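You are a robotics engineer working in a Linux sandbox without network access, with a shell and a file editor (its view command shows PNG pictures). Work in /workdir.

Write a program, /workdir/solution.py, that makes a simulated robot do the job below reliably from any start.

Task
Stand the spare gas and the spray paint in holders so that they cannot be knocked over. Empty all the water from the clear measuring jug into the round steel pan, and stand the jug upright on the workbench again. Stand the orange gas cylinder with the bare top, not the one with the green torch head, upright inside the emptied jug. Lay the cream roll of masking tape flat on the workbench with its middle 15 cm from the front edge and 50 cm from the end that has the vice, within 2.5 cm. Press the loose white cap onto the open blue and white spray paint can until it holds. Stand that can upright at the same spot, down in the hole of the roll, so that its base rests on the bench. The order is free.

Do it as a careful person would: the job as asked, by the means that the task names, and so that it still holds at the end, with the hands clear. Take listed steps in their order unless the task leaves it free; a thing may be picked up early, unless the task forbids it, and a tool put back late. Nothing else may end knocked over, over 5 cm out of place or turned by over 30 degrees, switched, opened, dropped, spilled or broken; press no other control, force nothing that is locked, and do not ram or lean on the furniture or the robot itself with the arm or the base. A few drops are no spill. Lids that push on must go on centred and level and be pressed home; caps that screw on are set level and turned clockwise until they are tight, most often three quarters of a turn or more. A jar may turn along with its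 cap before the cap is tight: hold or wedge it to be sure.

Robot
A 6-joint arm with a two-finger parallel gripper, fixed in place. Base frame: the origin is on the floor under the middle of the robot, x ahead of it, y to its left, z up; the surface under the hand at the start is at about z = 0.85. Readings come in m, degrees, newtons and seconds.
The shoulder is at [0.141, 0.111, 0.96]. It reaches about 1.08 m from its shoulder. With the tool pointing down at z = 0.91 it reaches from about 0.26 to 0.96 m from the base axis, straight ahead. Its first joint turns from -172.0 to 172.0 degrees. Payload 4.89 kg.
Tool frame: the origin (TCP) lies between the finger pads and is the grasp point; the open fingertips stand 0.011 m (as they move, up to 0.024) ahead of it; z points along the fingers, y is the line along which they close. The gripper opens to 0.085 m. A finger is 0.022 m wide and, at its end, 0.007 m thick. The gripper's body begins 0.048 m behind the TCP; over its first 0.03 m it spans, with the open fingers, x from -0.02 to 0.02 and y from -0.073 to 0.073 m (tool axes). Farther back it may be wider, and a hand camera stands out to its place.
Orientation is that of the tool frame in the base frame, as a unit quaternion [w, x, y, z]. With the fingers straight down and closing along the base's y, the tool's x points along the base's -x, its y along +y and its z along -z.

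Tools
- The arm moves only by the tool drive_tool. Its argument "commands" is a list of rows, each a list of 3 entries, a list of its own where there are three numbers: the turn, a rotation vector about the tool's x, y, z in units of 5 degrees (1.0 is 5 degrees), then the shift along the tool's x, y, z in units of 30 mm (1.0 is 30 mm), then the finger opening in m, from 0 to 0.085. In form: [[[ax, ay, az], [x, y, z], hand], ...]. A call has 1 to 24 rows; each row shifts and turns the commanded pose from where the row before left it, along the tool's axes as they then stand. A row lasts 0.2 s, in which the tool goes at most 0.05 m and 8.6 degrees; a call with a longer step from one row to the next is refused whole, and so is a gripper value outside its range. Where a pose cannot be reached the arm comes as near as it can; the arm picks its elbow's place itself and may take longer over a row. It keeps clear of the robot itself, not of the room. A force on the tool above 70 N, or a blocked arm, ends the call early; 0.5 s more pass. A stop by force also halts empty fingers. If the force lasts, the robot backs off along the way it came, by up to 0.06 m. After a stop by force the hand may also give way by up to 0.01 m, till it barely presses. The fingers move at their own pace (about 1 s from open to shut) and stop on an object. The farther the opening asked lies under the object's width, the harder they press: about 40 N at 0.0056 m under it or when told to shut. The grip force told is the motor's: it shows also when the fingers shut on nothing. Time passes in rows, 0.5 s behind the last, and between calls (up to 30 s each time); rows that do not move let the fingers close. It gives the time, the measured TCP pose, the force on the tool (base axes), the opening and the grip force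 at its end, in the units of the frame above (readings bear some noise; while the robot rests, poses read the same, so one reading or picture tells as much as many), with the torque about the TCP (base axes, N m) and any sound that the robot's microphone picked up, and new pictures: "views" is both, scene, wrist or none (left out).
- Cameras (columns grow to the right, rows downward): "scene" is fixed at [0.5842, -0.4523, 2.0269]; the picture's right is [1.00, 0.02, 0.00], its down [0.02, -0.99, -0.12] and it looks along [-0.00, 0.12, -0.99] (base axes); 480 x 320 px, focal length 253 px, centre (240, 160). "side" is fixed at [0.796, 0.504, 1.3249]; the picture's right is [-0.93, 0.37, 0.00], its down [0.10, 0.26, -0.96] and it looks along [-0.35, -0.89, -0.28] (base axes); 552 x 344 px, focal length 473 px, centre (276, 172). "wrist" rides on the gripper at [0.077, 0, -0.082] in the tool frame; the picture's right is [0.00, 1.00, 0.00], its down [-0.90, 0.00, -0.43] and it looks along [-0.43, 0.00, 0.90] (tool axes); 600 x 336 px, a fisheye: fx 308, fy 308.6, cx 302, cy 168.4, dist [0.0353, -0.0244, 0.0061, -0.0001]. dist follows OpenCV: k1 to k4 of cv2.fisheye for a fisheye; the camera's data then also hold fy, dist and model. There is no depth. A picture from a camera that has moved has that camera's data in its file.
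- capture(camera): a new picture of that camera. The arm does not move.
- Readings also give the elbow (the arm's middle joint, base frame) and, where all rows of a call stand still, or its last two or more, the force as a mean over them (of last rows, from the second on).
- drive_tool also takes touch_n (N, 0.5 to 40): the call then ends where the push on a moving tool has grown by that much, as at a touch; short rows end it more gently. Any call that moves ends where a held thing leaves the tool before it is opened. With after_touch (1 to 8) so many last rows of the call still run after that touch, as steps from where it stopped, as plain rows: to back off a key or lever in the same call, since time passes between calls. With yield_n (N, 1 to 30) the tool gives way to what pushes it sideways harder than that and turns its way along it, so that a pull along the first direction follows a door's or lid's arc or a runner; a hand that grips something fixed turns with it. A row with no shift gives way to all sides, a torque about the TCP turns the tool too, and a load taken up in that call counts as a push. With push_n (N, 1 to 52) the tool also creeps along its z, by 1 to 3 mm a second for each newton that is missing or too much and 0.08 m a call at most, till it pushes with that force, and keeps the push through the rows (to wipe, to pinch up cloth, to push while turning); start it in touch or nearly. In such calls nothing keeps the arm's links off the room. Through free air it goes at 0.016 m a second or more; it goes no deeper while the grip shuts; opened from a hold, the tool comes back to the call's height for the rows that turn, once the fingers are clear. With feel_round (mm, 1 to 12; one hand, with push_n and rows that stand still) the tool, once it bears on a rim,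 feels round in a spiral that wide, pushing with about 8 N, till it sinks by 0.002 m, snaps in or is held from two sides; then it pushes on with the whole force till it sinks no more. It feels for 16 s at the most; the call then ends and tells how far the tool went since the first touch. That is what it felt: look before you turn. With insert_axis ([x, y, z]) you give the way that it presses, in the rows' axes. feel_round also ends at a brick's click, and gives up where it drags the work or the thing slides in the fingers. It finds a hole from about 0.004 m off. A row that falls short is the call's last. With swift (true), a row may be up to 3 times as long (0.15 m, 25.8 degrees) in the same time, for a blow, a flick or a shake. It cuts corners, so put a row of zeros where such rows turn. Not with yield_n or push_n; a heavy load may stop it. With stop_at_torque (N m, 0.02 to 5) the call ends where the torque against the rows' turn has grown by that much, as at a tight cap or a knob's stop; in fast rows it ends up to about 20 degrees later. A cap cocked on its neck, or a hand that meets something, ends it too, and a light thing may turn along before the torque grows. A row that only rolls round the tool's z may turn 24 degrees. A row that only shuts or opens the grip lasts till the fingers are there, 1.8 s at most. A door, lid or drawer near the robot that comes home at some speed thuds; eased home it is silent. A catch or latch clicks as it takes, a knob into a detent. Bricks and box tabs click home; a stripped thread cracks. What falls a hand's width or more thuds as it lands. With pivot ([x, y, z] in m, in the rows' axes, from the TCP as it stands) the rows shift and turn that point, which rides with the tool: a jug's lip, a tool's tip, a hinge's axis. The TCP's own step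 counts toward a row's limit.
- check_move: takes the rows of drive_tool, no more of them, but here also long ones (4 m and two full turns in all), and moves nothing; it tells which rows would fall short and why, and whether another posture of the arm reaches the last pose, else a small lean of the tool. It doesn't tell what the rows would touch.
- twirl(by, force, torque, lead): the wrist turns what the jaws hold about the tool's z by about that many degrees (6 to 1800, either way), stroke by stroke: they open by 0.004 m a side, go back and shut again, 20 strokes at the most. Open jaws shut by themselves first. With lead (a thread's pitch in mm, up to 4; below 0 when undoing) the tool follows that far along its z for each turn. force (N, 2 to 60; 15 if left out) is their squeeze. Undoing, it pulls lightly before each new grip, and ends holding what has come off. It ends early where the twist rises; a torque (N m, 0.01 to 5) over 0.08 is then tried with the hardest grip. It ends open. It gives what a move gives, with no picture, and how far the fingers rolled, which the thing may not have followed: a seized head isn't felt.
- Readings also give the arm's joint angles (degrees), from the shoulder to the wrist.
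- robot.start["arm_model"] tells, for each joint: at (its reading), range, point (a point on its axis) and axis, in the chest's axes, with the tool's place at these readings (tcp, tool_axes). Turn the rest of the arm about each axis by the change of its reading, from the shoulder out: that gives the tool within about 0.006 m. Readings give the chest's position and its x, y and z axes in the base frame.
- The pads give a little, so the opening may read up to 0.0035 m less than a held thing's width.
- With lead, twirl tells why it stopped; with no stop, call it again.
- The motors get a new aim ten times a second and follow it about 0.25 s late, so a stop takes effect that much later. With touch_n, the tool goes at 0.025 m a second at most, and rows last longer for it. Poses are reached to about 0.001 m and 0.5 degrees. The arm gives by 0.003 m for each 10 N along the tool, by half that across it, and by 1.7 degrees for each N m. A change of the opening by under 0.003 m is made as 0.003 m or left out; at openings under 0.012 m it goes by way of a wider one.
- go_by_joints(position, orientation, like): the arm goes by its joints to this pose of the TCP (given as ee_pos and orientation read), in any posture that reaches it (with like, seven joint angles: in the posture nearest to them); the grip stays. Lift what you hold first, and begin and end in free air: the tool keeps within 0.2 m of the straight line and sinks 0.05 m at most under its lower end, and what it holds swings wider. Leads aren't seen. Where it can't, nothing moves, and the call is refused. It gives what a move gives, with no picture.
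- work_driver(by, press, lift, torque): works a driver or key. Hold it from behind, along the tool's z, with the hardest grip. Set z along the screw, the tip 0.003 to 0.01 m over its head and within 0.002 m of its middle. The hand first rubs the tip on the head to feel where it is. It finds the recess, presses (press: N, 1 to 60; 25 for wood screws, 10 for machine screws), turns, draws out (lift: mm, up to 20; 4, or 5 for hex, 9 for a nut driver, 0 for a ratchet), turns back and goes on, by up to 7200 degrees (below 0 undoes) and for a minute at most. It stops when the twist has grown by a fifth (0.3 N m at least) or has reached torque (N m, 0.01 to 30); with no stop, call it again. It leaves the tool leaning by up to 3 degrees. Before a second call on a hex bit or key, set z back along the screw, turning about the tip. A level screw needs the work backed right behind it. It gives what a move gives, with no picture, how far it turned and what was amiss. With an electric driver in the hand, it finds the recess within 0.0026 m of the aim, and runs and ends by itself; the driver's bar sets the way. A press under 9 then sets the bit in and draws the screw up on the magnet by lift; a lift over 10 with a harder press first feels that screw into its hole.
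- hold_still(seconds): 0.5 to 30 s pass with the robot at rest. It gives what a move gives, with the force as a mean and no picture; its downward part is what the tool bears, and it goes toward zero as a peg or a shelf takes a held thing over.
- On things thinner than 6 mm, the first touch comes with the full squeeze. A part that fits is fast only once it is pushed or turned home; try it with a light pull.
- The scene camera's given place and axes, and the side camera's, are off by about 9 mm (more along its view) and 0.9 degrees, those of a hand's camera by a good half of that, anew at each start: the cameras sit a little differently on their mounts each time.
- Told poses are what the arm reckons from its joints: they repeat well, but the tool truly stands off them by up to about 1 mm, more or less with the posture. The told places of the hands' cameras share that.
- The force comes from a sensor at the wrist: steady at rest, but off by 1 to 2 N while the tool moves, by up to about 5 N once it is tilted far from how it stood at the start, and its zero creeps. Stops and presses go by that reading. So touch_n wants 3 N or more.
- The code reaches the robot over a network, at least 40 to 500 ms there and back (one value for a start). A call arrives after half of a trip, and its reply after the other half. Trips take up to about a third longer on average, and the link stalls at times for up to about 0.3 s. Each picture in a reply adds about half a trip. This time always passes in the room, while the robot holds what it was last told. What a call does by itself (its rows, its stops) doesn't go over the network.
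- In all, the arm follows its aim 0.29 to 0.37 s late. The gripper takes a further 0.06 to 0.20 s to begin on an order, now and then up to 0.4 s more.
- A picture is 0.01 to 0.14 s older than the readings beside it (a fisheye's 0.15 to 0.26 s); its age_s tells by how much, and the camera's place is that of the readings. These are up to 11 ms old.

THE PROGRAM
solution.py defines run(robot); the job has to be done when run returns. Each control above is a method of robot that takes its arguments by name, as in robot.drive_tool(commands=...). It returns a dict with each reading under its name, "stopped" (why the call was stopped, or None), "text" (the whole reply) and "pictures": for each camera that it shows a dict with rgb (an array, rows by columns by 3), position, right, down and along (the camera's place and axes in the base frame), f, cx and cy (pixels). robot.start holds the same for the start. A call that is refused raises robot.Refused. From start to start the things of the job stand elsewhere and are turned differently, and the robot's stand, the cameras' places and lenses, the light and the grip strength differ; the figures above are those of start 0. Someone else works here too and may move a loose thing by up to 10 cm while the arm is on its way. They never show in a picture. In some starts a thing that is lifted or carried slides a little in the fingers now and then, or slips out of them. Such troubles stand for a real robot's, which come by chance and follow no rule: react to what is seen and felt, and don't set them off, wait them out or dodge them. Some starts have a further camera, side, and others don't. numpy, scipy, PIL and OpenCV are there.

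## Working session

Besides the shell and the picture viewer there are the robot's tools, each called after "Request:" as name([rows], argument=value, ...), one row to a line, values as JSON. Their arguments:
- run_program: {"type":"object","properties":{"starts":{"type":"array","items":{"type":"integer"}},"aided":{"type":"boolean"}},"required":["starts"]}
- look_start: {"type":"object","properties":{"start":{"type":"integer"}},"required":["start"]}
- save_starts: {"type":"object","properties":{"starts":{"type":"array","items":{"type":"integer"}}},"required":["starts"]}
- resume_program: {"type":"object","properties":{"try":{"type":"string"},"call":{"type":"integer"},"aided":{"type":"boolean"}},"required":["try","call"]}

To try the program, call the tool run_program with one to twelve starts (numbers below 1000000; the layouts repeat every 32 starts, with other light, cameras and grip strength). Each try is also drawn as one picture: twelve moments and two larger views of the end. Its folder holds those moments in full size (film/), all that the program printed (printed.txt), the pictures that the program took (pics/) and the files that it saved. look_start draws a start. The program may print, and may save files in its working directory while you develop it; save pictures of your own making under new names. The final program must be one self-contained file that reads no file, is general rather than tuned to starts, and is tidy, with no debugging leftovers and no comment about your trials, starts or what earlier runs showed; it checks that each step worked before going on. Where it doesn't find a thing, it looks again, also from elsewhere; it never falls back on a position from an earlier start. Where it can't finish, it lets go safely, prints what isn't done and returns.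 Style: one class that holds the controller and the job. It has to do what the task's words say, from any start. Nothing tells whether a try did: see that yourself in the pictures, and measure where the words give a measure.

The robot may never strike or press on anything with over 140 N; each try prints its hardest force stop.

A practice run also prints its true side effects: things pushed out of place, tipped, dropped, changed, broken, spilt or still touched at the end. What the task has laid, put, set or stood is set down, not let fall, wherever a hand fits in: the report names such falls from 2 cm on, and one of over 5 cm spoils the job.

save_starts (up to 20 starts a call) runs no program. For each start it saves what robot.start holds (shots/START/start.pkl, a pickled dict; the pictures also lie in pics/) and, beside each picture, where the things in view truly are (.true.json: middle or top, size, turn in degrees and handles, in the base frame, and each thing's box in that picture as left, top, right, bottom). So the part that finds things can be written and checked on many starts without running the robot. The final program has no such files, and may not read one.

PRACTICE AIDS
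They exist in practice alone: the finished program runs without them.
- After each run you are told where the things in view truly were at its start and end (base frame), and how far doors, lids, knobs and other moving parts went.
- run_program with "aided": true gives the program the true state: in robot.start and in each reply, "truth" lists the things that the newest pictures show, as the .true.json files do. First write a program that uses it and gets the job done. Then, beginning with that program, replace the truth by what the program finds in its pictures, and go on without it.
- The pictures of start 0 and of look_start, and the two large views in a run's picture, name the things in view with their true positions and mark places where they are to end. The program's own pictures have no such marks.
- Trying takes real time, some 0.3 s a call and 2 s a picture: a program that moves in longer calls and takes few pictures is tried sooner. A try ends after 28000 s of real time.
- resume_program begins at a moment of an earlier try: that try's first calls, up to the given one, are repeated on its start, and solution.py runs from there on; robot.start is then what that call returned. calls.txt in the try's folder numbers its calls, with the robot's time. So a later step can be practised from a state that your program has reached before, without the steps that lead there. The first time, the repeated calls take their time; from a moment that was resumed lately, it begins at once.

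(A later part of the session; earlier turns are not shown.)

```bash
cd /workdir && cat dev/p5_find.py
```

```text
    # ------------------------------------------------------------------ finding things

    def colours(self, view):
        """How grey, pale, orange, green and like the bench each pixel is, and the mask, as one image."""
        if not hasattr(view, "colours"):
            light, red, yellow = np.moveaxis(view.tone - self.wood[view.on_hand], -1, 0)
            dull = -(0.87 * red + 0.5 * yellow)
            grey = ramp(dull, 0.08, 0.18)
            pale = ramp(light + dull, 0.2, 0.5) * ramp(dull, 0.04, 0.12)
            orange = ramp(red, 0.2, 0.35) * ramp(yellow, 0.1, 0.2)
            green = ramp(red, -0.4, -0.55) * ramp(yellow, -0.15, -0.05)
            wood = ramp(dull, 0.15, 0.1) * ramp(red, 0.25, 0.15) * ramp(abs(yellow - 0.25 * red), 0.08, 0.05) * ramp(abs(light), 0.7, 0.45)
            view.colours = (np.dstack([grey, pale, orange, green, wood, np.ones_like(wood)]) * view.seen[..., None]).astype(np.float32)
        return view.colours

    def colour_match(self, name, views, centres):
        """How well the colours around each of the centres (n, 3) suit a thing standing there."""
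        patches = PATCHES[name]
        points = centres[:, None, None] + np.array([circle(radius, height, 12) for radius, height, _, _ in patches])
        sums = sum(sample(self.colours(view), project(view, points)).sum(2) for view in views)
        return sum(weight * (sums[:, index, colour] + (-1.0 < weight < 0.0)) / (sums[:, index, -1] + 2.0)
                   for index, (_, _, colour, weight) in enumerate(patches))

    @staticmethod
    def edges(name, view, frame):
        """Points in a thing's frame where the view should show an edge, in runs of four, and the way across."""
        eye = apply(np.linalg.inv(frame), view.place[None, :3, 3])[0]
        lines = [(circle(radius, height, 48)[np.arange(49) % 48], 8 + int(radius * 300), UP) for radius, height in RIMS[name]]
        if name == "jug":
            angles = np.arange(-165.0, 166.0, 5.0)
            radii = np.interp(abs(angles), [0, 10, 20, 30], [0.07, 0.067, 0.0615, 0.059])
            lines.append((radii[:, None] * heading(angles) + LIP[2] * UP, 48, UP))
            lines += [(np.array([[-0.064, side, 0.135], [-0.092, side, 0.135]]), 4, UP) for side in (-0.0105, 0.0105)]
            lines.append((np.array([[-0.06, 0.0, 0.135], [-0.08, 0.0, 0.135]]), 3, UP))
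        if name in PROFILE:
            surface = np.concatenate([circle(radius, height, 72) for radius, height in PROFILE[name]])
            rays, forward = surface - eye, SIZE[name][1] / 2 * UP - eye
            flat = rays @ np.linalg.svd(forward[None])[2][1:].T / (rays @ forward)[:, None]
            order = cv2.convexHull(flat.astype(np.float32), returnPoints=False).ravel()
            lines.append((surface[np.r_[order, order[0]]], 40, None))
        points, across = [], []
        for line, runs, facing in lines:
            at, along = spaced(line, 4 * runs)
            normal = np.cross(along, at - eye if facing is None else facing)
            points.append(at)
            across.append(normal / norm(normal)[:, None] * norm(at - eye)[:, None] / view.focal[0])
        return np.concatenate(points), np.concatenate(across)

    def edge_match(self, name, views, frame, frames, blur):
        """How clearly the views show a thing's edges, for each of the frames near `frame`."""
        total, count = 0.0, 8.0
        for view in views:
            points, across = self.edges(name, view, frame)
            wide = np.clip(blur / np.median(norm(across)), 1.5, 6.0)
            tone = cv2.GaussianBlur(view.tone, (0, 0), wide / 3.0) if wide > 2.0 else view.tone
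            pixels = project(view, apply(frames, np.concatenate([points - wide * across, points, points + wide * across])))
            shape = (len(frames), 3, -1, 4)
            values = sample(tone, pixels).reshape(*shape, 3).mean(3) * [1.0, 2.0, 2.0]
            seen = sample(view.seen, pixels).reshape(shape).min((1, 3))
            strength = norm(np.diff(values, axis=1)).sum(1)
            total += (seen * np.log1p(strength / 0.03)).sum(1)
            count += seen.sum(1)
        return total / count

    def fit(self, name, views, frame):
        """The frame near this one that suits the edges best, and how far it stands out from its neighbours."""
        turns = np.arange(0.0, 360.0, 4.0)
        for step, count, angles in ((0.003, 5, [0.0]), (0.0015, 1, turns), (0.0012, 3, [-3.0, 0.0, 3.0]), (0.0004, 2, np.arange(-2.0, 3.0))):
            offsets = grid(*[step * np.arange(-count, count + 1)] * 2).reshape(-1, 1, 3)
            frames = pose(frame[:3, 3] + offsets, frame[:3, :3] @ turn("z", angles if name == "jug" else [0.0])).reshape(-1, 4, 4)
            scores = self.edge_match(name, views, frame, frames, step)
            frame = frames[np.argmax(scores)]
        around = self.edge_match(name, views, frame, shifted(frame, circle(0.012, 0.0, 12)), step)
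        return frame, scores.max() - np.median(around)

    def find(self, name, views, centres, likely=()):
        """The frame of a thing that stands near one of the centres (n, 3), or None if the views don't show it."""
        others = self.posts((name, *MAY_TOUCH[name]))
        colour = self.colour_match(name, views, centres)
        colour[self.distance_to(others, centres[:, None], 0.0) < -0.02] = -np.inf
        starts = list(likely)
        for _ in range(6):
            starts.append(centres[np.argmax(colour)])
            colour[norm(centres - starts[-1]) < 0.022] = -np.inf
        best, most = None, -np.inf
        for start in starts:
            frame, edge = self.fit(name, views, pose(start))
            score = self.colour_match(name, views, frame[None, :3, 3])[0]
            if edge > CLEAR_EDGES[name] and score > 0.0 and edge + score > most:
                best, most = frame, edge + score
        return best

    def find_near(self, name, views):
        """Look for a thing around its last place: on the bench, or on what it may have come to stand on."""
        last = self.things[name][:3, 3]
        centres = [upright(self.things[name])[:3, 3] + grid(*[np.arange(-0.132, 0.133, 0.006)] * 2).reshape(-1, 3)]
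        for top, under, height, reach in (("can", "tape", 0.025, 0.06), ("cap", "tape", 0.025, 0.06), ("cap", "can", CAP_SEAT, 0.013)):
            if name == top and self.apart(top, under) < 0.15:
                centres.append(self.things[under][:3, 3] + height * UP + grid(*[np.arange(-reach, reach, 0.006)] * 2).reshape(-1, 3))
        return self.find(name, views, np.concatenate(centres), [last])

    def find_anywhere(self, names, views):
        centres = apply(self.front, grid(np.arange(-1.0, 1.0, 0.01), np.arange(0.03, BENCH_DEPTH - 0.02, 0.01)).reshape(-1, 3))
        for name in names:
            frame = self.find(name, views, centres[norm(centres[:, :2] - self.arm.base[:2]) < 1.2])
            if frame is not None:
                self.things[name] = frame

    def apart(self, a, b):
        """Level distance between two things as last seen; infinite if one of them wasn't found."""
        if a not in self.things or b not in self.things:
            return np.inf
        return norm(self.things[a][:2, 3] - self.things[b][:2, 3])

    # ------------------------------------------------------------------ looking about

    def look(self, camera="wrist"):
        return self.make_view(self.robot.capture(camera=camera)["pictures"][camera])

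    def look_at(self, target, distance, slant, turned):
        """A view of a point, from the place within reach that comes nearest to this distance and direction."""
        more, flatter, aside = (a.ravel() for a in np.meshgrid(
            [0.0, 0.05, 0.1, 0.2], [0.0, 8.0, 16.0, 26.0, 36.0, -10.0], np.arange(-180.0, 180.0, 15.0)))
        attitude = aim(self.radial(target) + turned + aside, slant + flatter - 25.6)
        camera = target - (distance + more)[:, None] * (attitude @ [-0.432, 0.0, 0.902])
        poses = pose(camera - attitude @ [0.077, 0.0, -0.082], attitude)
        cost = self.cost([poses], OPEN) + more / 0.06 + abs(flatter) / 12.0 + abs(aside) / 40.0
        if not np.isfinite(cost.min()):
            raise RuntimeError("the camera can't be brought to a place")
        self.opening = OPEN
        self.travel(poses[np.argmin(cost)])
        return self.look()

    def look_round(self):
        """Views from high up of all the bench within reach; each round looks from other places."""
        other = self.rounds % 3
        self.rounds += 1
        return [self.look_at(apply(self.front, [[along * (1.0, 1.3, 0.75)[other], inward, 0.0]])[0], distance, slant,
                             turned + (0.0, -40.0, 40.0)[other]) for along, inward, distance, slant, turned in ROUND]

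    def survey(self):
        """Find the bench, the things of the job, and what else lies about."""
        first = [self.look("scene"), self.look()]
        self.front = self.find_front(first, np.arange(-180.0, 180.0, 3.0), np.arange(-0.03, 0.85, 0.01), 0.15)
        views = self.look_round()
        self.calibrate(views)
        inward = self.front[:3, 1]
        over = [view for view in views if (view.place[:3, 3] - self.front[:3, 3]) @ inward > 0.06] or views
        self.front = self.find_front(over, bearing(inward) + np.arange(-15.0, 15.0, 0.2),
                                     (self.front[:3, 3] - self.arm.base) @ inward + np.arange(-0.1, 0.1, 0.001), 0.006)
        points = apply(self.front, grid(np.arange(-0.4, 0.6, 0.01), np.arange(0.05, 0.7, 0.01)))
        for group in (views, first[:1]):
            pixels = [project(view, points) for view in group]
            self.wood[group[0].on_hand] = np.median(np.concatenate(
                [sample(view.tone, at)[sample(view.seen, at) > 0.99] for view, at in zip(group, pixels)]), axis=0)
        self.find_anywhere(CLEAR_EDGES, views)
        self.bench = self.find_corner(views)
        self.map_clutter(views)

    def locate(self, name):
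        """Find a thing exactly, from close above; if it isn't where it was, search the whole bench."""
        for _ in range(4):
            if name not in self.things:
                self.rise(BENCH_Z + 0.4 - self.aimed[2, 3])
                self.find_anywhere([name], self.look_round())
                if name not in self.things:
                    continue
            last = self.things[name]
            radius, height = SIZE[name]
            views = [self.look_at(last[:3, 3] + height * UP, max(0.22, 3.0 * radius), 10.0, turned)
                     for turned in ((-45.0, 45.0) if name == "jug" else (0.0,))]
            self.calibrate(views)
            frame = self.find_near(name, views)
            if frame is None:
                del self.things[name]
                continue
            self.things[name] = frame
            if norm(frame[:3, 3] - last[:3, 3]) < 0.035:
                return views
        raise RuntimeError(f"can't find the {name} standing on the bench")

    def stays(self, name, leeway, exact=True):
        """Whether the hand's camera shows a thing where it was. An exact view also mends its place."""
        frame = self.find_near(name, [self.look()])
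        if frame is None:
            return False
        near = norm(frame[:3, 3] - self.things[name][:3, 3]) < leeway
        if exact or not near:
            self.things[name] = frame
        return near
```

```bash
cd /workdir && cat dev/p6_job.py dev/p9_dev.py
```

```text
    # ------------------------------------------------------------------ taking and setting down

    def spot(self):
        """The frame of the place where the roll belongs."""
        return pose(apply(self.bench, [[*SPOT, 0.0]])[0])

    def off_spot(self, name):
        return norm(self.things[name][:2, 3] - self.spot()[:2, 3]) if name in self.things else np.inf

    def free_places(self, name, margin):
        """Bare points of the bench where a thing has room, away from the edges and from the roll's place."""
        points = apply(self.bench, grid(np.arange(0.12, BENCH_LENGTH - 0.1, 0.03), np.arange(0.12, BENCH_DEPTH - 0.1, 0.03)).reshape(-1, 3))
        reach = norm(points[:, :2] - self.arm.base[:2])
        radius = SIZE[name][0]
        free = self.distance_to(self.posts((name,)), points[:, None], radius) > margin
        free &= (norm(points[:, None] - self.litter) > radius + 0.01).all(1)
        free &= (reach > 0.42) & (reach < 0.82) & (norm(points - self.spot()[:3, 3]) > radius + 0.15)
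        if not free.any():
            raise RuntimeError(f"no room to stand the {name}")
        return points[free]

    def jug_places(self):
        """Frames in which the jug has room to stand, and how far each is from where it stood."""
        frames = pose(self.free_places("jug", 0.04)[:, None], turn("z", np.arange(0.0, 360.0, 20.0))).reshape(-1, 4, 4)
        handles = apply(frames, [[-HANDLE, 0, 0.02]])
        room = (self.distance_to(self.posts(("jug",)), handles, 0.0) > 0.04) & (norm(handles[:, 0] - self.spot()[:3, 3]) > 0.17)
        if not room.any():
            raise RuntimeError("no room to stand the jug")
        return frames[room], norm(frames[room, :3, 3] - self.things["jug"][:3, 3])

    def approach(self, name, kind, further):
        """Bring the open hand before a thing, following it if it is moved. Returns which grip was chosen."""
        ways = self.grips(kind)
        for _ in range(4):
            frame = self.things[name]
            costs = self.grip_costs(name, kind, frame[None])[0] + further
            for missed in self.missed:
                costs = costs + 2.0 * (abs(frame @ ways.tool - missed).max((1, 2)) < 0.1)
            index = np.argmin(costs)
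            if not np.isfinite(costs[index]):
                raise RuntimeError(f"no room to grip the {name}")
            self.opening = ways.opening
            self.travel(shifted(frame @ ways.near[index], 0.06 * UP))
            if name == "jug":
                return index
            if self.stays(name, 0.02, exact=name != "gas"):
                self.align(self.things[name] @ ways.near[index])
                if self.stays(name, 0.012, exact=name != "gas"):
                    return index
            self.locate(name)
        raise RuntimeError(f"the {name} doesn't stay where it was seen")

    def take(self, name, kind, further):
        """Grip a thing and lift it a little. `further` is what each way to grip it will cost later on."""
        ways, index = self.grips(kind), self.approach(name, kind, further)
        frame = self.things[name]
        tool, near = frame @ ways.tool[index], frame @ ways.near[index]
        self.way = SimpleNamespace(back=np.linalg.inv(tool) @ near, opening=ways.opening, name=name, kind=kind, index=index)
        self.missed.append(tool)
        self.align(near)
        if kind == "jug":
            short = self.feel(between(near, tool, [0.72])[0], 5.0)
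            if not short:
                self.fingers(0.019)
                short = self.feel(tool, 7.0, 0.005)
        else:
            short = self.feel(tool, 5.0, 0.005)
        if short > 0.005:
            self.opening = ways.opening
            self.move(near, 0.01)
            raise RuntimeError(f"the fingers met something on their way to the {name}")
        self.tare = self.weigh()
        self.fingers(0.0)
        if abs(self.state["opening"] - ways.width) > 0.0042 or self.state["opening"] < 0.0015:
            raise RuntimeError(f"the fingers didn't close on the {name}")
        self.missed.pop()
        self.held, self.grip = name, np.linalg.inv(frame) @ self.measured()
        self.move(shifted(self.aimed, 0.04 * UP), 0.008, rest=1)

    def let_go(self):
        """Open the fingers and draw them back the way they came."""
        self.held = None
        away = self.aimed @ self.way.back
        if self.way.kind == "jug":
            self.fingers(0.019)
            self.move(between(self.aimed, away, [0.35])[0], 0.005, ease=0)
        self.fingers(self.way.opening)
        self.move(away, 0.01, rest=2)

    def carry(self, frame, height=0.04, without=()):
        """Bring the held thing over a place."""
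        self.travel(shifted(frame @ self.grip, height * UP), without)

    def set_down(self, frame, leeway=0.035):
        """Lower the held thing into its place till it stands, and let go; not if it is stopped well above it."""
        target = frame @ self.grip
        above = shifted(target, (self.aimed[2, 3] - target[2, 3]) * UP)
        self.align(above)
        if self.feel(shifted(target, -0.012 * UP), 4.0, 0.02) - 0.012 > leeway:
            self.move(above, 0.01)
            raise RuntimeError(f"the {self.held} met something on its way down")
        self.things[self.held] = upright(self.measured() @ np.linalg.inv(self.grip), frame[2, 3] - BENCH_Z)
        self.let_go()

    def take_for(self, name, kind, frames, extra, without=()):
        """Take a thing so that it can be stood in one of these frames. Returns the handiest of them."""
        costs = self.grip_costs(name, kind, frames, without) + extra[:, None]
        self.take(name, kind, costs.min(0))
        return frames[np.argmin(costs[:, self.way.index])]

    def shift(self, name, kind, frames, extra):
        frame = self.take_for(name, kind, frames, extra)
        self.carry(frame)
        self.set_down(frame)

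    @staticmethod
    def turned(frame, dislike=1.0):
        """The same place in all turns about the vertical, with a cost for turning."""
        angles = np.arange(-180.0, 180.0, 15.0)
        return pose(frame[:3, 3], turn("z", angles)), dislike * (angles / 180.0) ** 2

    # ------------------------------------------------------------------ the parts of the job

    def empty_jug(self):
        """Take the jug by its handle, turning it first if the handle is out of reach, pour, and stand it again."""
        self.locate("pan")
        self.locate("jug")
        if not self.emptied:
            pan_seen = self.find_near("pan", [self.look("scene")])
            pours = np.array([self.plan_pour(tool).cost for tool in self.grips("jug").tool])
            if not np.isfinite(pours).any():
                raise RuntimeError("the arm can't pour into the pan where it stands")
            further = 0.5 * (pours - pours.min())
            if (self.grip_costs("jug", "jug", self.things["jug"][None]) + further).min() > 1.3 + len(self.missed):
                frames, distance = self.jug_places()
                cost = (self.grip_costs("jug", "jug", frames) + further).min(1) + 4.0 * distance
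                order = np.argsort(cost)[:40]
                self.shift("jug", "rim", frames[order], 2.0 * cost[order])
                self.locate("jug")
            self.take("jug", "jug", further)
            self.pour(pan_seen)
            self.stand_jug()

    def pour(self, pan_seen):
        """Tip the held jug over the pan till it weighs what an empty jug does."""
        for _ in range(4):
            plan = self.plan_pour(self.grip)
            if not np.isfinite(plan.cost):
                raise RuntimeError("the arm can't pour into the pan where it stands")
            self.travel(plan.path[0])
            pan_now = None if pan_seen is None else self.find_near("pan", [self.look("scene")])
            if pan_now is not None and norm(pan_now[:3, 3] - pan_seen[:3, 3]) > 0.015:
                self.things["pan"], pan_seen = shifted(self.things["pan"], pan_now[:3, 3] - pan_seen[:3, 3]), pan_now
                continue
            self.follow(plan.path[plan.tilts <= 30.0], 0.012, 3.0, ease=3)
            self.follow(plan.path[plan.tilts > 30.0], 0.005, 1.2, ease=1)
            self.state = self.robot.hold_still(seconds=4.0)
            self.follow(plan.path[::-1], 0.02, 5.0)
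            if self.weigh() - self.tare < JUG_WEIGHT + 1.8:
                self.emptied = True
                return
        raise RuntimeError("the jug didn't come empty")

    def stand_jug(self):
        """Stand the jug near its old place, where the gas cylinder can be lowered into it."""
        frames, distance = self.jug_places()
        cost = self.grip_costs("jug", "jug", frames)[:, self.way.index] + 4.0 * distance
        order = np.argsort(cost)[:40]
        for_gas = self.grip_costs("gas", "gas", pose(frames[order, :3, 3]), ("jug",)).min(1)
        frame = frames[order[np.argmin(cost[order] + np.minimum(for_gas, 20.0))]]
        self.carry(frame)
        self.set_down(frame)

    def stand_gas(self):
        self.locate("jug")
        self.locate("gas")
        frame = self.take_for("gas", "gas", *self.turned(upright(self.things["jug"], 0.004)))
        self.carry(frame, SIZE["jug"][1] + 0.035)
        self.set_down(frame)
        self.check_gas()

    def check_gas(self):
        """See where the cylinder stands, and whether the jug's rim is around it."""
        views = self.locate("gas")
        frame, edge = self.fit("jug", views, upright(self.things["gas"]))
        if edge > 0.25:
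            self.things["jug"] = frame
        else:
            self.locate("jug")

    def lay_tape(self):
        """Move aside what stands on the roll or in its place, and lay the roll there."""
        self.locate("tape")
        for name in ("can", "cap"):
            if min(self.off_spot(name), self.apart(name, "tape") + 0.02) < SIZE[name][0] + SIZE["tape"][0] + 0.012:
                self.locate(name)
                points = self.free_places(name, 0.05)
                distance = norm(points - self.things[name][:3, 3])
                order = np.argsort(distance)[:25]
                self.shift(name, name, pose(points[order]), 5.0 * distance[order])
        self.shift("tape", "tape", *self.turned(self.spot()))
        self.locate("tape")

    def stand_can(self):
        self.locate("can")
        frame = self.take_for("can", "can", *self.turned(self.things["tape"]), ("tape",))
        self.carry(frame, 0.055)
        if not self.stays("tape", 0.01) and self.off_spot("tape") > ON_SPOT:
            raise RuntimeError("the roll is no longer in its place")
        self.set_down(pose(self.things["tape"][:3, 3], frame[:3, :3]), 0.018)
        if not self.stays("can", 0.005, exact=False):
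            self.locate("can")

    def press_cap(self):
        """Set the cap on the can, press till it snaps, and try it with a light pull."""
        if self.missed or "can" not in self.things:
            self.locate("can")
        self.locate("cap")
        frame = self.take_for("cap", "cap", *self.turned(shifted(self.things["can"], CAP_SEAT * UP), 8.0), ("can",))
        self.carry(frame, 0.05)
        if self.apart("can", "tape") < 0.01 and not self.stays("tape", 0.008, exact=False):
            self.missed.append(self.aimed)
            raise RuntimeError("the can is no longer where it was stood")
        target = frame @ self.grip
        self.align(shifted(target, 0.045 * UP))
        self.feel(shifted(target, -0.01 * UP), 5.0, 0.014)
        snapped = False
        for _ in range(12):
            self.move(shifted(self.aimed, -0.003 * UP), 0.001, ease=0, rest=2)
            push = self.state["force"][2] + self.tare
            if snapped or push > 32.0:
                break
            snapped = "snap" in self.state["text"]
        self.move(shifted(self.aimed, (0.01 + 0.0003 * push) * UP), 0.003, ease=0, rest=2)
        if self.weigh() - self.tare < CAN_WEIGHT / 2:
            self.move(shifted(self.aimed, 0.06 * UP), 0.01)
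            self.missed.append(target)
            raise RuntimeError("the cap doesn't hold")
        self.capped, self.things["cap"] = True, frame
        self.feel(shifted(self.aimed, -0.025 * UP), 4.0, 0.019)
        self.let_go()

    def inspect(self):
        """A last look at all that was stood and laid."""
        if self.capped:
            self.locate("cap")
            self.capped = self.things["cap"][2, 3] > BENCH_Z + 0.1
            if self.capped:
                self.things["can"] = upright(self.things["cap"], self.things["can"][2, 3] - BENCH_Z)
        if "tape" in self.things and not self.stays("tape", 0.01):
            self.locate("tape")
        if self.apart("gas", "jug") < IN_JUG:
            self.check_gas()

    # ------------------------------------------------------------------ the whole job

    def parts(self):
        """The parts of the job: their words, whether they hold as last seen, whether they can be begun, and how."""
        if self.bench is None:
            return [("find the bench and its things", False, True, self.survey)]
        laid = self.off_spot("tape") < ON_SPOT
        stood = self.apart("can", "tape") < 0.011 and self.things["can"][2, 3] < BENCH_Z + 0.01
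        return [("empty the jug into the pan and stand it upright", self.emptied and "jug" in self.things, True, self.empty_jug),
                ("stand the gas cylinder in the jug", self.apart("gas", "jug") < IN_JUG, self.emptied, self.stand_gas),
                ("lay the roll of tape in its place", laid, not self.capped, self.lay_tape),
                ("stand the can in the roll", stood, laid and not self.capped, self.stand_can),
                ("press the cap onto the can", self.capped, True, self.press_cap)]

    def attempt(self, step):
        """Do one step. If it goes wrong, say so and get the hand free."""
        try:
            step()
            return True
        except (RuntimeError, KeyError, self.robot.Refused) as trouble:
            print(f"Trouble: {trouble}")
            return False

    def put_back(self):
        """Stand the held thing where it was taken from."""
        frame = self.things[self.held]
        self.carry(frame, 0.045)
        self.set_down(frame)

    def put_aside(self):
        """Stand the held thing on the nearest free place."""
        points = self.free_places(self.held, 0.02)
        frames = pose(points, (self.aimed @ np.linalg.inv(self.grip))[:3, :3])
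        frames = np.array([upright(frame) for frame in frames])
        cost = self.cost([frames @ self.grip], self.state["opening"]) + 10.0 * norm(points[:, :2] - self.aimed[:2, 3])
        self.things[self.held] = frames[np.argmin(cost)]
        self.put_back()

    def put_here(self):
        """Lower the held thing till something bears it, and let go."""
        self.feel(shifted(self.aimed, (BENCH_Z - 0.01 - (self.aimed @ np.linalg.inv(self.grip))[2, 3]) * UP))
        self.things[self.held] = upright(self.aimed @ np.linalg.inv(self.grip))
        self.let_go()

    def recover(self):
        """Empty the hand safely, and see where the last thing handled has got to."""
        name = self.held or self.way and self.way.name
        for put in (self.put_back, self.put_aside, self.put_here):
            if self.held:
                self.attempt(put)
        if self.opening == 0.0 and not self.held:
            self.attempt(self.let_go)
        if name in self.things and not self.held:
            self.attempt(lambda: self.locate(name))

    def run(self):
        tries, inspected = collections.Counter(), False
        while not self.held:
            due = [(words, step) for words, done, ready, step in self.parts() if not done and ready and tries[words] < TRIES]
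            if due:
                tries[due[0][0]] += 1
                inspected = False
                if self.attempt(due[0][1]):
                    self.missed.clear()
                else:
                    self.recover()
            elif inspected:
                break
            else:
                self.attempt(self.inspect)
                inspected = True
        if not self.held:
            self.attempt(lambda: self.rise(BENCH_Z + 0.42 - self.aimed[2, 3]))
        left = [words for words, done, _, _ in self.parts() if not done]
        print("Not done: " + "; ".join(left) + "." if left else "The job is done.")


def run(robot):
    Job(robot).run()


NAMES = {'gas cylinder':'gas','masking tape':'tape','quench pan':'pan','spray can':'can','lid':'cap','measuring jug':'jug'}
def run(robot):
    import pickle, sys, traceback, time, inspect
    out = open('out.txt', 'w'); real = sys.stdout; sys.stdout = out
    job = Job(robot); log = []; truth = {}
    cap0 = robot.capture
    def look(camera="wrist"):
        rep = cap0(camera=camera)
        for t in rep.get("truth", []): truth[t["name"]] = t
        tag = "/".join([f.function for f in inspect.stack()[1:6] if f.function not in ("look_at", "<listcomp>", "attempt", "run", "<lambda>")][:3])
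        log.append(dict(tag=tag, cam=camera, pic=rep["pictures"][camera], T=job.measured(), opening=job.state["opening"], held=job.held, grip=job.grip, truth=dict(truth), seen=[t["name"] for t in rep.get("truth", [])], t=job.state["t"], emptied=job.emptied, things=dict(job.things), mount=job.mount, wood=dict(job.wood), front=job.front, bench=job.bench, clutter=job.clutter))
        return job.make_view(rep["pictures"][camera])
    job.look = look
    find0 = job.find
    def find(name, views, centres, likely=()):
        f = find0(name, views, centres, likely); s = f"   [{len(log)-1}] {job.state['t']} {log[-1]['tag']} {name} "
        if f is None: s += "NOT FOUND"
        else:
            s += f"{np.round(f[:3,3],4).tolist()} e{job.fit(name, views, f)[1]:.2f} c{job.colour_match(name, views, f[None,:3,3])[0]:.2f}"
            t = truth.get({v: k for k, v in NAMES.items()}[name])
            if t:
                c = np.array(t["centre"]) - (0.0155 * heading(t["yaw"]) if name == "jug" else 0)
                s += f" err {1000*norm(c[:2]-f[:2,3]):.1f}" + (f" yaw {wrap(bearing(f[:3,0])-t['yaw']-180):.0f}" if name == "jug" else "") + (f" TILT {t['tilt']}" if t["tilt"] > 3 else "")
        print(s); return f
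    job.find = find
    feel0 = job.feel
    def feel(target, force=4.0, expected=0.0):
        r = feel0(target, force, expected)
        if r: print(f"      feel {job.held} short {r:.4f} {job.state['force']}")
        return r
    job.feel = feel
    weigh0 = job.weigh
    def weigh():
        w = weigh0()
        if job.held: print(f"      weigh {job.held} {w - job.tare:.1f} grip {job.state['finger_force']}")
        return w
    job.weigh = weigh
    send0 = job.send
    def send(poses, touch=None):
        try: return send0(poses, touch)
        finally:
            h = [l for l in job.state["text"].split("\n") if l.startswith("heard") or "out of reach" in l]
            if h: print("      ", job.state["t"], h, job.state["force"])
    job.send = send
    try:
        job.run()
        if job.bench is not None: print("spot", job.spot()[:2, 3].round(4), "posts", len(job.clutter), "cpu", round(time.process_time()))
    except Exception:
        traceback.print_exc(file=out)
    finally:
        sys.stdout = real; out.close()
        pickle.dump(log, open('log.pkl', 'wb'))
```

Request:
run_program(starts=[0,1,2,3,4,5], aided=true)

```text
start 0: the program ran to its end; ended at 407 s after 147 calls; force stops 0; side effects: none; picture: runs/013_start0/film.png
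truly, at the start (base frame, m): measuring jug middle [0.594, -0.206, 0.922], turned -104.0 degrees; quench pan middle [0.593, -0.641, 0.9], turned -25.0 degrees; workbench top top [0.813, -0.318, 0.85], turned -135.0 degrees; gas cylinder middle [0.763, -0.076, 0.988], turned 127.0 degrees; masking tape middle [0.273, -0.554, 0.862], turned 50.0 degrees; spray can middle [0.45, -0.496, 0.939], turned -27.0 degrees
truly, at the end (base frame, m): measuring jug middle [0.615, -0.219, 0.922], turned -101.0 degrees; quench pan middle [0.593, -0.641, 0.9], turned -25.0 degrees; workbench top top [0.813, -0.318, 0.85], turned -135.0 degrees; gas cylinder middle [0.618, -0.207, 0.992], turned 127.0 degrees; masking tape middle [0.357, -0.423, 0.862], turned 95.0 degrees; spray can middle [0.358, -0.421, 0.939], turned -26.0 degrees; lid middle [0.358, -0.421, 1.023], turned -117.0 degrees; brazed steel bracket middle [0.831, -0.377, 0.94], turned -135.0 degrees; welding magnet middle [0.851, -0.373, 0.925], turned -135.0 degrees
truly, parts that move: vice jaw slides from 0 (shut) to 80 (open) mm: 0 at the start, 0 to 0 on the way, 0 at the end; vice screw bar turns from 0 (shut) to 200 (open) degrees: 0 at the start, 0 to 0 on the way, 0 at the end

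start 1: the program ran to its end; ended at 418 s after 177 calls; force stops 0; side effects: none; picture: runs/013_start1/film.png
truly, at the start (base frame, m): measuring jug middle [0.508, -0.186, 0.922], turned -115.0 degrees; quench pan middle [0.523, -0.736, 0.9], turned -38.0 degrees; workbench top top [0.813, -0.318, 0.85], turned -135.0 degrees; gas cylinder middle [0.685, -0.215, 0.988], turned -39.0 degrees; masking tape middle [0.356, -0.535, 0.862], turned 48.0 degrees; spray can middle [0.452, -0.377, 0.939], turned -134.0 degrees
truly, at the end (base frame, m): measuring jug middle [0.522, -0.219, 0.922], turned 41.0 degrees; quench pan middle [0.523, -0.736, 0.9], turned -38.0 degrees; workbench top top [0.813, -0.318, 0.85], turned -135.0 degrees; gas cylinder middle [0.513, -0.232, 0.992], turned -39.0 degrees; masking tape middle [0.354, -0.424, 0.862], turned -3.0 degrees; spray can middle [0.354, -0.424, 0.939], turned -133.0 degrees; lid middle [0.354, -0.424, 1.023], turned -118.0 degrees
truly, parts that move: vice jaw slides from 0 (shut) to 80 (open) mm: 0 at the start, 0 to 0 on the way, 0 at the end; vice screw bar turns from 0 (shut) to 200 (open) degrees: 0 at the start, 0 to 0 on the way, 0 at the end

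start 2: the program ran to its end; ended at 1186 s after 485 calls; force stops 0; side effects: spray paint tipped; picture: runs/013_start2/film.png
truly, at the start (base frame, m): measuring jug middle [0.736, -0.347, 0.922], turned -132.0 degrees; quench pan middle [0.668, -0.797, 0.9], turned 1.0 degrees; workbench top top [0.849, -0.424, 0.85], turned -135.0 degrees; gas cylinder middle [0.657, -0.179, 0.988], turned 148.0 degrees; masking tape middle [0.34, -0.869, 0.862], turned -44.0 degrees; spray can middle [0.414, -0.363, 0.939], turned -1.0 degrees
truly, at the end (base frame, m): measuring jug middle [0.592, -0.402, 0.922], turned -91.0 degrees; quench pan middle [0.668, -0.797, 0.9], turned 1.0 degrees; workbench top top [0.849, -0.424, 0.85], turned -135.0 degrees; gas cylinder middle [0.593, -0.388, 0.992], turned 133.0 degrees; masking tape middle [0.39, -0.529, 0.862], turned -49.0 degrees; spray can middle [0.499, -0.446, 0.883], turned 44.0 degrees; brazed steel bracket middle [0.866, -0.483, 0.94], turned -135.0 degrees
truly, parts that move: vice jaw slides from 0 (shut) to 80 (open) mm: 0 at the start, 0 to 0 on the way, 0 at the end; vice screw bar turns from 0 (shut) to 200 (open) degrees: 0 at the start, 0 to 0 on the way, 0 at the end

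start 3: the program ran to its end; ended at 1345 s after 480 calls; force stops 0; side effects: none; picture: runs/013_start3/film.png
truly, at the start (base frame, m): measuring jug middle [0.624, -0.264, 0.922], turned -56.0 degrees; quench pan middle [0.69, -0.802, 0.9], turned -166.0 degrees; workbench top top [0.884, -0.389, 0.85], turned -135.0 degrees; gas cylinder middle [0.803, -0.1, 0.988], turned -73.0 degrees; masking tape middle [0.291, -0.67, 0.862], turned -37.0 degrees; spray can middle [0.474, -0.321, 0.939], turned -32.0 degrees
truly, at the end (base frame, m): measuring jug middle [0.624, -0.268, 0.922], turned -55.0 degrees; quench pan middle [0.69, -0.802, 0.9], turned -166.0 degrees; workbench top top [0.884, -0.389, 0.85], turned -135.0 degrees; gas cylinder middle [0.803, -0.1, 0.988], turned -73.0 degrees; masking tape middle [0.425, -0.494, 0.862], turned -22.0 degrees; spray can middle [0.425, -0.494, 0.939], turned -61.0 degrees; lid middle [0.425, -0.494, 1.023], turned -119.0 degrees
truly, parts that move: vice jaw slides from 0 (shut) to 80 (open) mm: 0 at the start, 0 to 0 on the way, 0 at the end; vice screw bar turns from 0 (shut) to 200 (open) degrees: 0 at the start, 0 to 0 on the way, 0 at the end

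start 4: the program ran to its end; ended at 362 s after 147 calls; force stops 0; side effects: none; picture: runs/013_start4/film.png
truly, at the start (base frame, m): measuring jug middle [0.602, -0.244, 0.922], turned -164.0 degrees; quench pan middle [0.652, -0.684, 0.9], turned -73.0 degrees; workbench top top [0.849, -0.353, 0.85], turned -135.0 degrees; gas cylinder middle [0.79, -0.061, 0.988], turned 54.0 degrees; masking tape middle [0.305, -0.694, 0.862], turned -64.0 degrees; spray can middle [0.448, -0.325, 0.939], turned -120.0 degrees; vice jaw middle [0.063, -0.587, 0.92], slid to 0.0 (shut 0.0, open 0.08); vice screw bar middle [0.011, -0.534, 0.896], turned to 0.0 degrees (shut 0.0, open 200.0); lid middle [0.248, -0.488, 0.876], turned -135.0 degrees
truly, at the end (base frame, m): measuring jug middle [0.638, -0.203, 0.922], turned -140.0 degrees; quench pan middle [0.652, -0.684, 0.9], turned -73.0 degrees; workbench top top [0.849, -0.353, 0.85], turned -135.0 degrees; gas cylinder middle [0.653, -0.197, 0.992], turned 53.0 degrees; masking tape middle [0.389, -0.461, 0.862], turned -110.0 degrees; spray can middle [0.388, -0.458, 0.939], turned -120.0 degrees; lid middle [0.388, -0.458, 1.023], turned -119.0 degrees
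truly, parts that move: vice jaw slides from 0 (shut) to 80 (open) mm: 0 at the start, 0 to 0 on the way, 0 at the end; vice screw bar turns from 0 (shut) to 200 (open) degrees: 0 at the start, 0 to 0 on the way, 0 at the end

start 5: the program ran to its end; ended at 854 s after 405 calls; force stops 0; side effects: spray paint/cap on the floor; picture: runs/013_start5/film.png
truly, at the start (base frame, m): measuring jug middle [0.555, -0.219, 0.922], turned 9.0 degrees; quench pan middle [0.594, -0.636, 0.9], turned -141.0 degrees; workbench top top [0.813, -0.389, 0.85], turned -135.0 degrees; gas cylinder middle [0.767, -0.25, 0.988], turned -104.0 degrees; masking tape middle [0.426, -0.835, 0.862], turned 116.0 degrees; spray can middle [0.507, -0.466, 0.939], turned -66.0 degrees; lid middle [0.212, -0.523, 0.876], turned -135.0 degrees
truly, at the end (base frame, m): measuring jug middle [0.583, -0.224, 0.922], turned 41.0 degrees; quench pan middle [0.594, -0.636, 0.9], turned -141.0 degrees; workbench top top [0.813, -0.389, 0.85], turned -135.0 degrees; gas cylinder middle [0.573, -0.235, 0.992], turned -89.0 degrees; masking tape middle [0.354, -0.494, 0.862], turned 131.0 degrees; spray can middle [0.353, -0.494, 0.939], turned -81.0 degrees
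truly, parts that move: vice jaw slides from 0 (shut) to 80 (open) mm: 0 at the start, 0 to 0 on the way, 0 at the end; vice screw bar turns from 0 (shut) to 200 (open) degrees: 0 at the start, 0 to 0 on the way, 0 at the end
```

```bash
cd /workdir/runs && cat 013_start0/out.txt | cut -c1-170; echo; cat 013_start2/out.txt | cut -c1-170 | head -70
```

```text
   [7] 24.8 look_round/survey pan [0.5918, -0.6386, 0.85] e1.14 c0.91 err 2.6
   [7] 24.8 look_round/survey gas [0.7641, -0.0742, 0.85] e1.03 c0.58 err 2.1
   [7] 24.8 look_round/survey tape [0.2747, -0.5539, 0.85] e1.56 c0.95 err 1.7
   [7] 24.8 look_round/survey cap [0.214, -0.452, 0.85] e1.19 c0.89 err 2.3
   [7] 24.8 look_round/survey jug [0.5993, -0.1902, 0.85] e0.50 c0.56 err 1.7 yaw 0
   [7] 24.8 look_round/survey can [0.4519, -0.4956, 0.85] e0.85 c0.63 err 1.9
   [8] 44.0 locate/empty_jug pan [0.5941, -0.6413, 0.85] e1.02 c0.78 err 1.2
   [10] 54.7 locate/empty_jug jug [0.5977, -0.191, 0.85] e0.64 c0.70 err 0.1 yaw 1
   [11] 54.7 empty_jug/<module> pan NOT FOUND
      weigh jug -1.5 grip 39.6
      feel jug short 0.0142 [-3.6, 0.6, -5.0]
   [13] 167.4 locate/stand_gas jug [0.6177, -0.2043, 0.85] e1.01 c0.61 err 0.6 yaw 1
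   [14] 174.3 locate/stand_gas gas [0.7641, -0.0742, 0.85] e1.19 c0.56 err 2.1
   [15] 180.1 stays/approach/take gas [0.767, -0.0759, 0.85] e1.17 c0.62 err 4.0
   [16] 183.5 stays/approach/take gas [0.766, -0.075, 0.85] e1.42 c0.64 err 3.1
      feel gas short 0.0121 [-3.7, 0.7, -10.9]
   [17] 231.0 locate/check_gas/stand_gas gas [0.6203, -0.2065, 0.85] e1.37 c0.54 err 2.3
   [18] 238.5 locate/lay_tape tape [0.2743, -0.5539, 0.85] e1.87 c0.76 err 1.3
   [19] 242.6 stays/approach/take tape [0.2747, -0.5543, 0.85] e1.73 c0.71 err 1.7
   [20] 246.2 stays/approach/take tape [0.2747, -0.5547, 0.85] e1.67 c0.40 err 1.8
      feel tape short 0.0119 [0.0, 0.2, 1.1]
   [21] 277.3 locate/lay_tape tape [0.3579, -0.4228, 0.85] e1.82 c0.77 err 0.9
   [22] 281.9 locate/stand_can can [0.4512, -0.4956, 0.85] e1.07 c0.52 err 1.2
   [23] 286.3 stays/approach/take can [0.4516, -0.496, 0.85] e0.98 c0.49 err 1.6
   [24] 290.0 stays/approach/take can [0.452, -0.4964, 0.85] e1.02 c0.43 err 2.0
   [25] 308.8 stays/stand_can tape [0.3579, -0.4224, 0.85] e1.64 c0.35 err 1.1
      feel can short 0.0121 [0.4, -0.1, -1.7]
   [26] 321.3 stays/stand_can can [0.3587, -0.4213, 0.85] e1.06 c0.48 err 2.7
   [27] 326.0 locate/press_cap cap [0.2136, -0.452, 0.85] e1.74 c0.79 err 1.9
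   [28] 330.9 stays/approach/take cap [0.2136, -0.4524, 0.85] e1.57 c0.79 err 1.7
   [29] 334.4 stays/approach/take cap [0.2136, -0.4528, 0.85] e1.53 c0.55 err 1.7
   [30] 353.9 stays/press_cap tape [0.3579, -0.4228, 0.85] e1.32 c0.25 err 0.9
       360.3 ['heard: snap'] [-0.3, -0.3, -1.7]
      feel cap short 0.0097 [-0.3, -0.3, -1.7]
      weigh cap 4.9 grip 39.0
      feel cap short 0.0213 [0.2, 0.7, 0.7]
   [31] 396.2 locate/inspect cap [0.36, -0.42, 0.9975] e1.56 c0.69 err 2.2
   [32] 396.2 stays/inspect tape [0.3579, -0.422, 0.85] e0.75 c0.22 err 1.4
   [33] 402.6 locate/check_gas/inspect gas [0.6199, -0.2065, 0.85] e1.49 c0.53 err 1.9
The job is done.
spot [ 0.3555 -0.4229] posts 15 cpu 37

   [7] 20.6 look_round/survey pan [0.6671, -0.7964, 0.85] e0.86 c0.89 err 1.1
   [7] 20.6 look_round/survey gas [0.6582, -0.1774, 0.85] e1.16 c0.73 err 2.0
   [7] 20.6 look_round/survey tape [0.3407, -0.8697, 0.85] e1.24 c0.93 err 1.0
   [7] 20.6 look_round/survey cap [0.2492, -0.5579, 0.85] e1.28 c0.88 err 1.6
   [7] 20.6 look_round/survey jug [1.1076, -0.0528, 0.85] e0.22 c0.38 err 458.6 yaw -142
   [7] 20.6 look_round/survey can NOT FOUND
   [8] 41.4 locate/empty_jug pan [0.6699, -0.7988, 0.85] e0.89 c0.79 err 2.6
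   [10] 51.0 locate/empty_jug jug NOT FOUND
   [16] 76.1 look_round/locate/empty_jug jug [0.7466, -0.3361, 0.85] e0.40 c0.54 err 0.7 yaw 0
   [18] 96.0 locate/empty_jug jug [0.7475, -0.3365, 0.85] e0.72 c0.85 err 1.5 yaw -1
   [19] 96.0 empty_jug/<module> pan [0.6549, -0.8179, 0.85] e0.54 c0.81 err 24.7
   [20] 131.6 pour/empty_jug pan NOT FOUND
      weigh jug 0.4 grip 23.7
Trouble: the jug slipped out of the fingers
   [22] 189.0 locate/recover jug [0.5943, -0.3864, 0.85] e0.90 c0.56 err 2.0 yaw -1
   [24] 203.4 locate/recover jug [0.5924, -0.3872, 0.85] e0.87 c0.35 err 0.7 yaw 0
   [26] 216.3 locate/stand_gas jug [0.5931, -0.3872, 0.85] e0.86 c0.32 err 1.1 yaw 0
   [27] 224.6 locate/stand_gas gas [0.6578, -0.1779, 0.85] e1.14 c0.57 err 1.4
   [28] 231.8 stays/approach/take gas [0.6612, -0.1798, 0.85] e1.10 c0.64 err 4.3
   [29] 234.5 stays/approach/take gas [0.6595, -0.1786, 0.85] e1.38 c0.68 err 2.5
      feel gas short 0.0123 [0.9, -1.6, -7.9]
   [30] 276.6 locate/check_gas/stand_gas gas [0.5945, -0.3887, 0.85] e1.10 c0.50 err 1.6
   [31] 286.8 locate/lay_tape tape [0.3411, -0.8693, 0.85] e1.59 c0.67 err 1.2
   [32] 292.3 stays/approach/take tape [0.3407, -0.8693, 0.85] e1.66 c0.69 err 0.8
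   [33] 295.0 stays/approach/take tape [0.2822, -0.9076, 0.85] e1.16 c0.05 err 0.6
   [34] 299.2 locate/approach/take tape [0.2829, -0.9076, 0.85] e1.63 c0.64 err 1.1
   [35] 303.2 stays/approach/take tape [0.2829, -0.9072, 0.85] e1.65 c0.39 err 0.9
   [36] 305.8 stays/approach/take tape [0.2833, -0.9072, 0.85] e1.47 c0.29 err 1.3
      feel tape short 0.0200 [-0.3, -0.5, -1.0]
   [37] 335.6 locate/lay_tape tape [0.3912, -0.5291, 0.85] e1.85 c0.76 err 1.2
   [43] 360.1 look_round/locate/stand_can can [0.2485, -0.5579, 0.85] e0.50 c0.26 err 274.4 TILT 90
   [44] 364.4 locate/stand_can can [0.2485, -0.5594, 0.85] e0.81 c0.48 err 275.0 TILT 90
   [45] 369.4 stays/approach/take can NOT FOUND
   [46] 372.0 locate/approach/take can [0.2477, -0.5594, 0.85] e0.80 c0.49 err 275.7 TILT 90
   [47] 376.3 stays/approach/take can NOT FOUND
   [48] 378.9 locate/approach/take can [0.2477, -0.559, 0.85] e0.78 c0.50 err 275.6 TILT 90
   [49] 384.2 stays/approach/take can NOT FOUND
   [50] 386.8 locate/approach/take can [0.2481, -0.5594, 0.85] e0.77 c0.49 err 275.4 TILT 90
   [51] 391.1 stays/approach/take can [0.206, -0.4613, 0.85] e0.41 c0.03 err 293.4 TILT 90
   [52] 393.9 locate/approach/take can NOT FOUND
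   [58] 418.8 look_round/locate/approach can NOT FOUND
   [64] 446.9 look_round/locate/approach can NOT FOUND
   [70] 472.6 look_round/locate/approach can [0.2485, -0.5575, 0.85] e0.53 c0.25 err 274.2 TILT 90
   [71] 477.1 locate/approach/take can [0.2477, -0.559, 0.85] e0.82 c0.48 err 275.6 TILT 90
Trouble: the can doesn't stay where it was seen
   [72] 482.8 locate/recover tape [0.3916, -0.5291, 0.85] e1.82 c0.67 err 1.6
   [73] 487.1 locate/stand_can can [0.2481, -0.559, 0.85] e0.82 c0.49 err 275.2 TILT 90
   [74] 491.9 stays/approach/take can [0.204, -0.4628, 0.85] e0.47 c0.04 err 295.5 TILT 90
   [75] 494.6 locate/approach/take can NOT FOUND
   [81] 519.8 look_round/locate/approach can NOT FOUND
   [87] 548.0 look_round/locate/approach can NOT FOUND
   [93] 573.8 look_round/locate/approach can [0.2485, -0.5579, 0.85] e0.53 c0.31 err 274.4 TILT 90
   [94] 578.3 locate/approach/take can [0.2481, -0.5586, 0.85] e0.82 c0.48 err 275.0 TILT 90
   [95] 583.5 stays/approach/take can NOT FOUND
   [96] 586.4 locate/approach/take can [0.2477, -0.559, 0.85] e0.83 c0.47 err 275.6 TILT 90
   [97] 591.7 stays/approach/take can NOT FOUND
   [98] 594.2 locate/approach/take can [0.2481, -0.5594, 0.85] e0.83 c0.47 err 275.4 TILT 90
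   [99] 599.6 stays/approach/take can NOT FOUND
   [100] 602.2 locate/approach/take can [0.2485, -0.5594, 0.85] e0.82 c0.47 err 275.0 TILT 90
Trouble: the can doesn't stay where it was seen
   [101] 608.5 locate/recover tape [0.3912, -0.5291, 0.85] e1.86 c0.71 err 1.2
   [102] 613.4 locate/stand_can can [0.2481, -0.5594, 0.85] e0.84 c0.48 err 275.4 TILT 90
   [103] 619.0 stays/approach/take can NOT FOUND
   [104] 621.5 locate/approach/take can [0.2481, -0.559, 0.85] e0.83 c0.48 err 275.2 TILT 90
   [105] 627.2 stays/approach/take can NOT FOUND
   [106] 629.8 locate/approach/take can [0.2481, -0.5594, 0.85] e0.84 c0.49 err 275.4 TILT 90
   [107] 635.5 stays/approach/take can NOT FOUND
   [108] 638.1 locate/approach/take can [0.2485, -0.5594, 0.85] e0.83 c0.48 err 275.0 TILT 90
   [109] 643.9 stays/approach/take can NOT FOUND
   [110] 646.5 locate/approach/take can [0.2481, -0.559, 0.85] e0.86 c0.48 err 275.2 TILT 90
```

```bash
cd /workdir/runs && for s in 1 3 4 5; do echo "== $s"; cat 013_start$s/out.txt | cut -c1-150 | awk '{ if ($0 ~ /NOT FOUND|Trouble|TILT|done|spot|weigh|Trace|Error/ || $0 ~ /err ([4-9]\.|[0-9][0-9])/ || $0 ~ /survey/) print }' | head -42; done
```

```text
== 1
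   [7] 18.4 look_round/survey pan [0.5214, -0.737, 0.85] e1.09 c0.89 err 1.9
   [7] 18.4 look_round/survey gas [0.685, -0.2157, 0.85] e1.17 c0.73 err 0.7
   [7] 18.4 look_round/survey tape [0.3568, -0.5362, 0.85] e1.52 c0.86 err 1.4
   [7] 18.4 look_round/survey cap [0.2128, -0.4531, 0.85] e1.15 c0.89 err 0.8
   [7] 18.4 look_round/survey jug [0.5149, -0.1737, 0.85] e0.52 c0.60 err 1.8 yaw 0
   [7] 18.4 look_round/survey can [0.4525, -0.3787, 0.85] e0.70 c0.62 err 1.8
   [11] 46.8 empty_jug/<module> pan [0.5361, -0.7472, 0.85] e0.69 c0.81 err 17.3
   [14] 136.3 pour/empty_jug pan [0.5366, -0.748, 0.85] e0.52 c0.69 err 18.2
      weigh jug 1.0 grip 19.2
   [18] 216.2 stays/approach/take gas [0.688, -0.2194, 0.85] e1.32 c0.58 err 5.3
Trouble: the tape slipped out of the fingers
      weigh cap 4.6 grip 19.4
The job is done.
spot [ 0.3547 -0.4252] posts 22 cpu 56
== 3
   [7] 18.1 look_round/survey pan [0.6874, -0.8008, 0.85] e0.90 c0.87 err 2.9
   [7] 18.1 look_round/survey gas [0.8027, -0.1008, 0.85] e1.04 c0.71 err 0.8
   [7] 18.1 look_round/survey tape [0.2903, -0.6706, 0.85] e1.49 c0.94 err 0.9
   [7] 18.1 look_round/survey cap [0.2829, -0.5236, 0.85] e1.26 c0.87 err 0.7
   [7] 18.1 look_round/survey jug [0.616, -0.2522, 0.85] e0.42 c0.49 err 1.2 yaw 0
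   [7] 18.1 look_round/survey can NOT FOUND
      weigh jug 4.7 grip 40.7
      weigh jug 4.5 grip 40.6
      weigh jug 4.7 grip 41.4
      weigh jug 4.5 grip 40.8
Trouble: the jug didn't come empty
      weigh jug 4.4 grip 40.9
      weigh jug 4.8 grip 40.5
      weigh jug 4.8 grip 41.0
      weigh jug 4.4 grip 40.9
Trouble: the jug didn't come empty
      weigh jug 4.6 grip 41.0
      weigh jug 5.0 grip 40.7
      weigh jug 5.0 grip 41.1
      weigh jug 5.1 grip 40.9
Trouble: the jug didn't come empty
      weigh jug 4.9 grip 40.9
      weigh jug 4.6 grip 41.5
      weigh jug 4.8 grip 40.6
      weigh jug 4.5 grip 41.3
Trouble: the jug didn't come empty
      weigh jug 5.4 grip 40.5
      weigh jug 5.3 grip 40.4
      weigh jug 4.9 grip 40.5
      weigh jug 5.6 grip 41.3
Trouble: the jug didn't come empty
   [67] 1226.7 look_round/locate/stand_can can NOT FOUND
      weigh cap 5.3 grip 39.6
Not done: empty the jug into the pan and stand it upright; stand the gas cylinder in the jug.
spot [ 0.4248 -0.4949] posts 20 cpu 130
== 4
   [7] 25.1 look_round/survey pan [0.6486, -0.6842, 0.85] e1.02 c0.91 err 3.4
   [7] 25.1 look_round/survey gas [0.7883, -0.0612, 0.85] e1.01 c0.65 err 1.8
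   [7] 25.1 look_round/survey tape [0.3036, -0.6931, 0.85] e1.45 c0.93 err 1.7
   [7] 25.1 look_round/survey cap [0.247, -0.487, 0.85] e1.04 c0.85 err 1.4
   [7] 25.1 look_round/survey jug [0.6155, -0.2386, 0.85] e0.45 c0.49 err 1.8 yaw 0
   [7] 25.1 look_round/survey can [0.4479, -0.3252, 0.85] e0.78 c0.54 err 0.2
   [11] 52.1 empty_jug/<module> pan NOT FOUND
      weigh jug 1.2 grip 24.2
   [16] 168.7 stays/approach/take gas [0.7952, -0.0658, 0.85] e1.19 c0.69 err 7.1
      weigh cap 4.4 grip 23.2
The job is done.
spot [ 0.3889 -0.459 ] posts 13 cpu 40
== 5
   [7] 20.8 look_round/survey pan [0.5919, -0.6353, 0.85] e1.08 c0.89 err 2.2
   [7] 20.8 look_round/survey gas [0.767, -0.2495, 0.85] e1.02 c0.76 err 0.5
   [7] 20.8 look_round/survey tape [0.4259, -0.8348, 0.85] e1.21 c0.80 err 0.3
   [7] 20.8 look_round/survey cap [0.2122, -0.5232, 0.85] e1.32 c0.82 err 0.3
   [7] 20.8 look_round/survey jug [0.5412, -0.221, 0.85] e0.50 c0.56 err 1.6 yaw 1
   [7] 20.8 look_round/survey can [0.5073, -0.4652, 0.85] e0.66 c0.59 err 0.9
   [11] 50.6 empty_jug/<module> pan [0.6145, -0.6341, 0.85] e0.74 c0.80 err 20.6
   [14] 125.5 pour/empty_jug pan [0.6171, -0.6319, 0.85] e0.60 c0.66 err 23.5
      weigh jug 1.2 grip 29.9
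Trouble: the cap slipped out of the fingers
   [33] 359.1 locate/recover cap NOT FOUND
   [39] 387.6 look_round/locate cap NOT FOUND
   [45] 411.9 look_round/locate cap NOT FOUND
   [51] 434.5 look_round/locate cap NOT FOUND
Trouble: can't find the cap standing on the bench
   [57] 462.1 look_round/locate/press_cap cap NOT FOUND
   [63] 486.4 look_round/locate/press_cap cap NOT FOUND
   [69] 509.2 look_round/locate/press_cap cap NOT FOUND
   [75] 537.0 look_round/locate/press_cap cap NOT FOUND
Trouble: can't find the cap standing on the bench
   [81] 561.3 look_round/locate/press_cap cap NOT FOUND
   [87] 584.1 look_round/locate/press_cap cap NOT FOUND
   [93] 612.1 look_round/locate/press_cap cap NOT FOUND
   [99] 636.5 look_round/locate/press_cap cap NOT FOUND
Trouble: can't find the cap standing on the bench
   [105] 659.3 look_round/locate/press_cap cap NOT FOUND
   [111] 687.5 look_round/locate/press_cap cap NOT FOUND
   [117] 712.2 look_round/locate/press_cap cap NOT FOUND
   [123] 735.3 look_round/locate/press_cap cap NOT FOUND
Trouble: can't find the cap standing on the bench
   [129] 763.5 look_round/locate/press_cap cap NOT FOUND
   [135] 788.2 look_round/locate/press_cap cap NOT FOUND
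   [141] 811.2 look_round/locate/press_cap cap NOT FOUND
   [147] 839.4 look_round/locate/press_cap cap NOT FOUND
Trouble: can't find the cap standing on the bench
   [148] 839.4 stays/inspect tape NOT FOUND
Not done: press the cap onto the can.
spot [ 0.3549 -0.4942] posts 17 cpu 81
```

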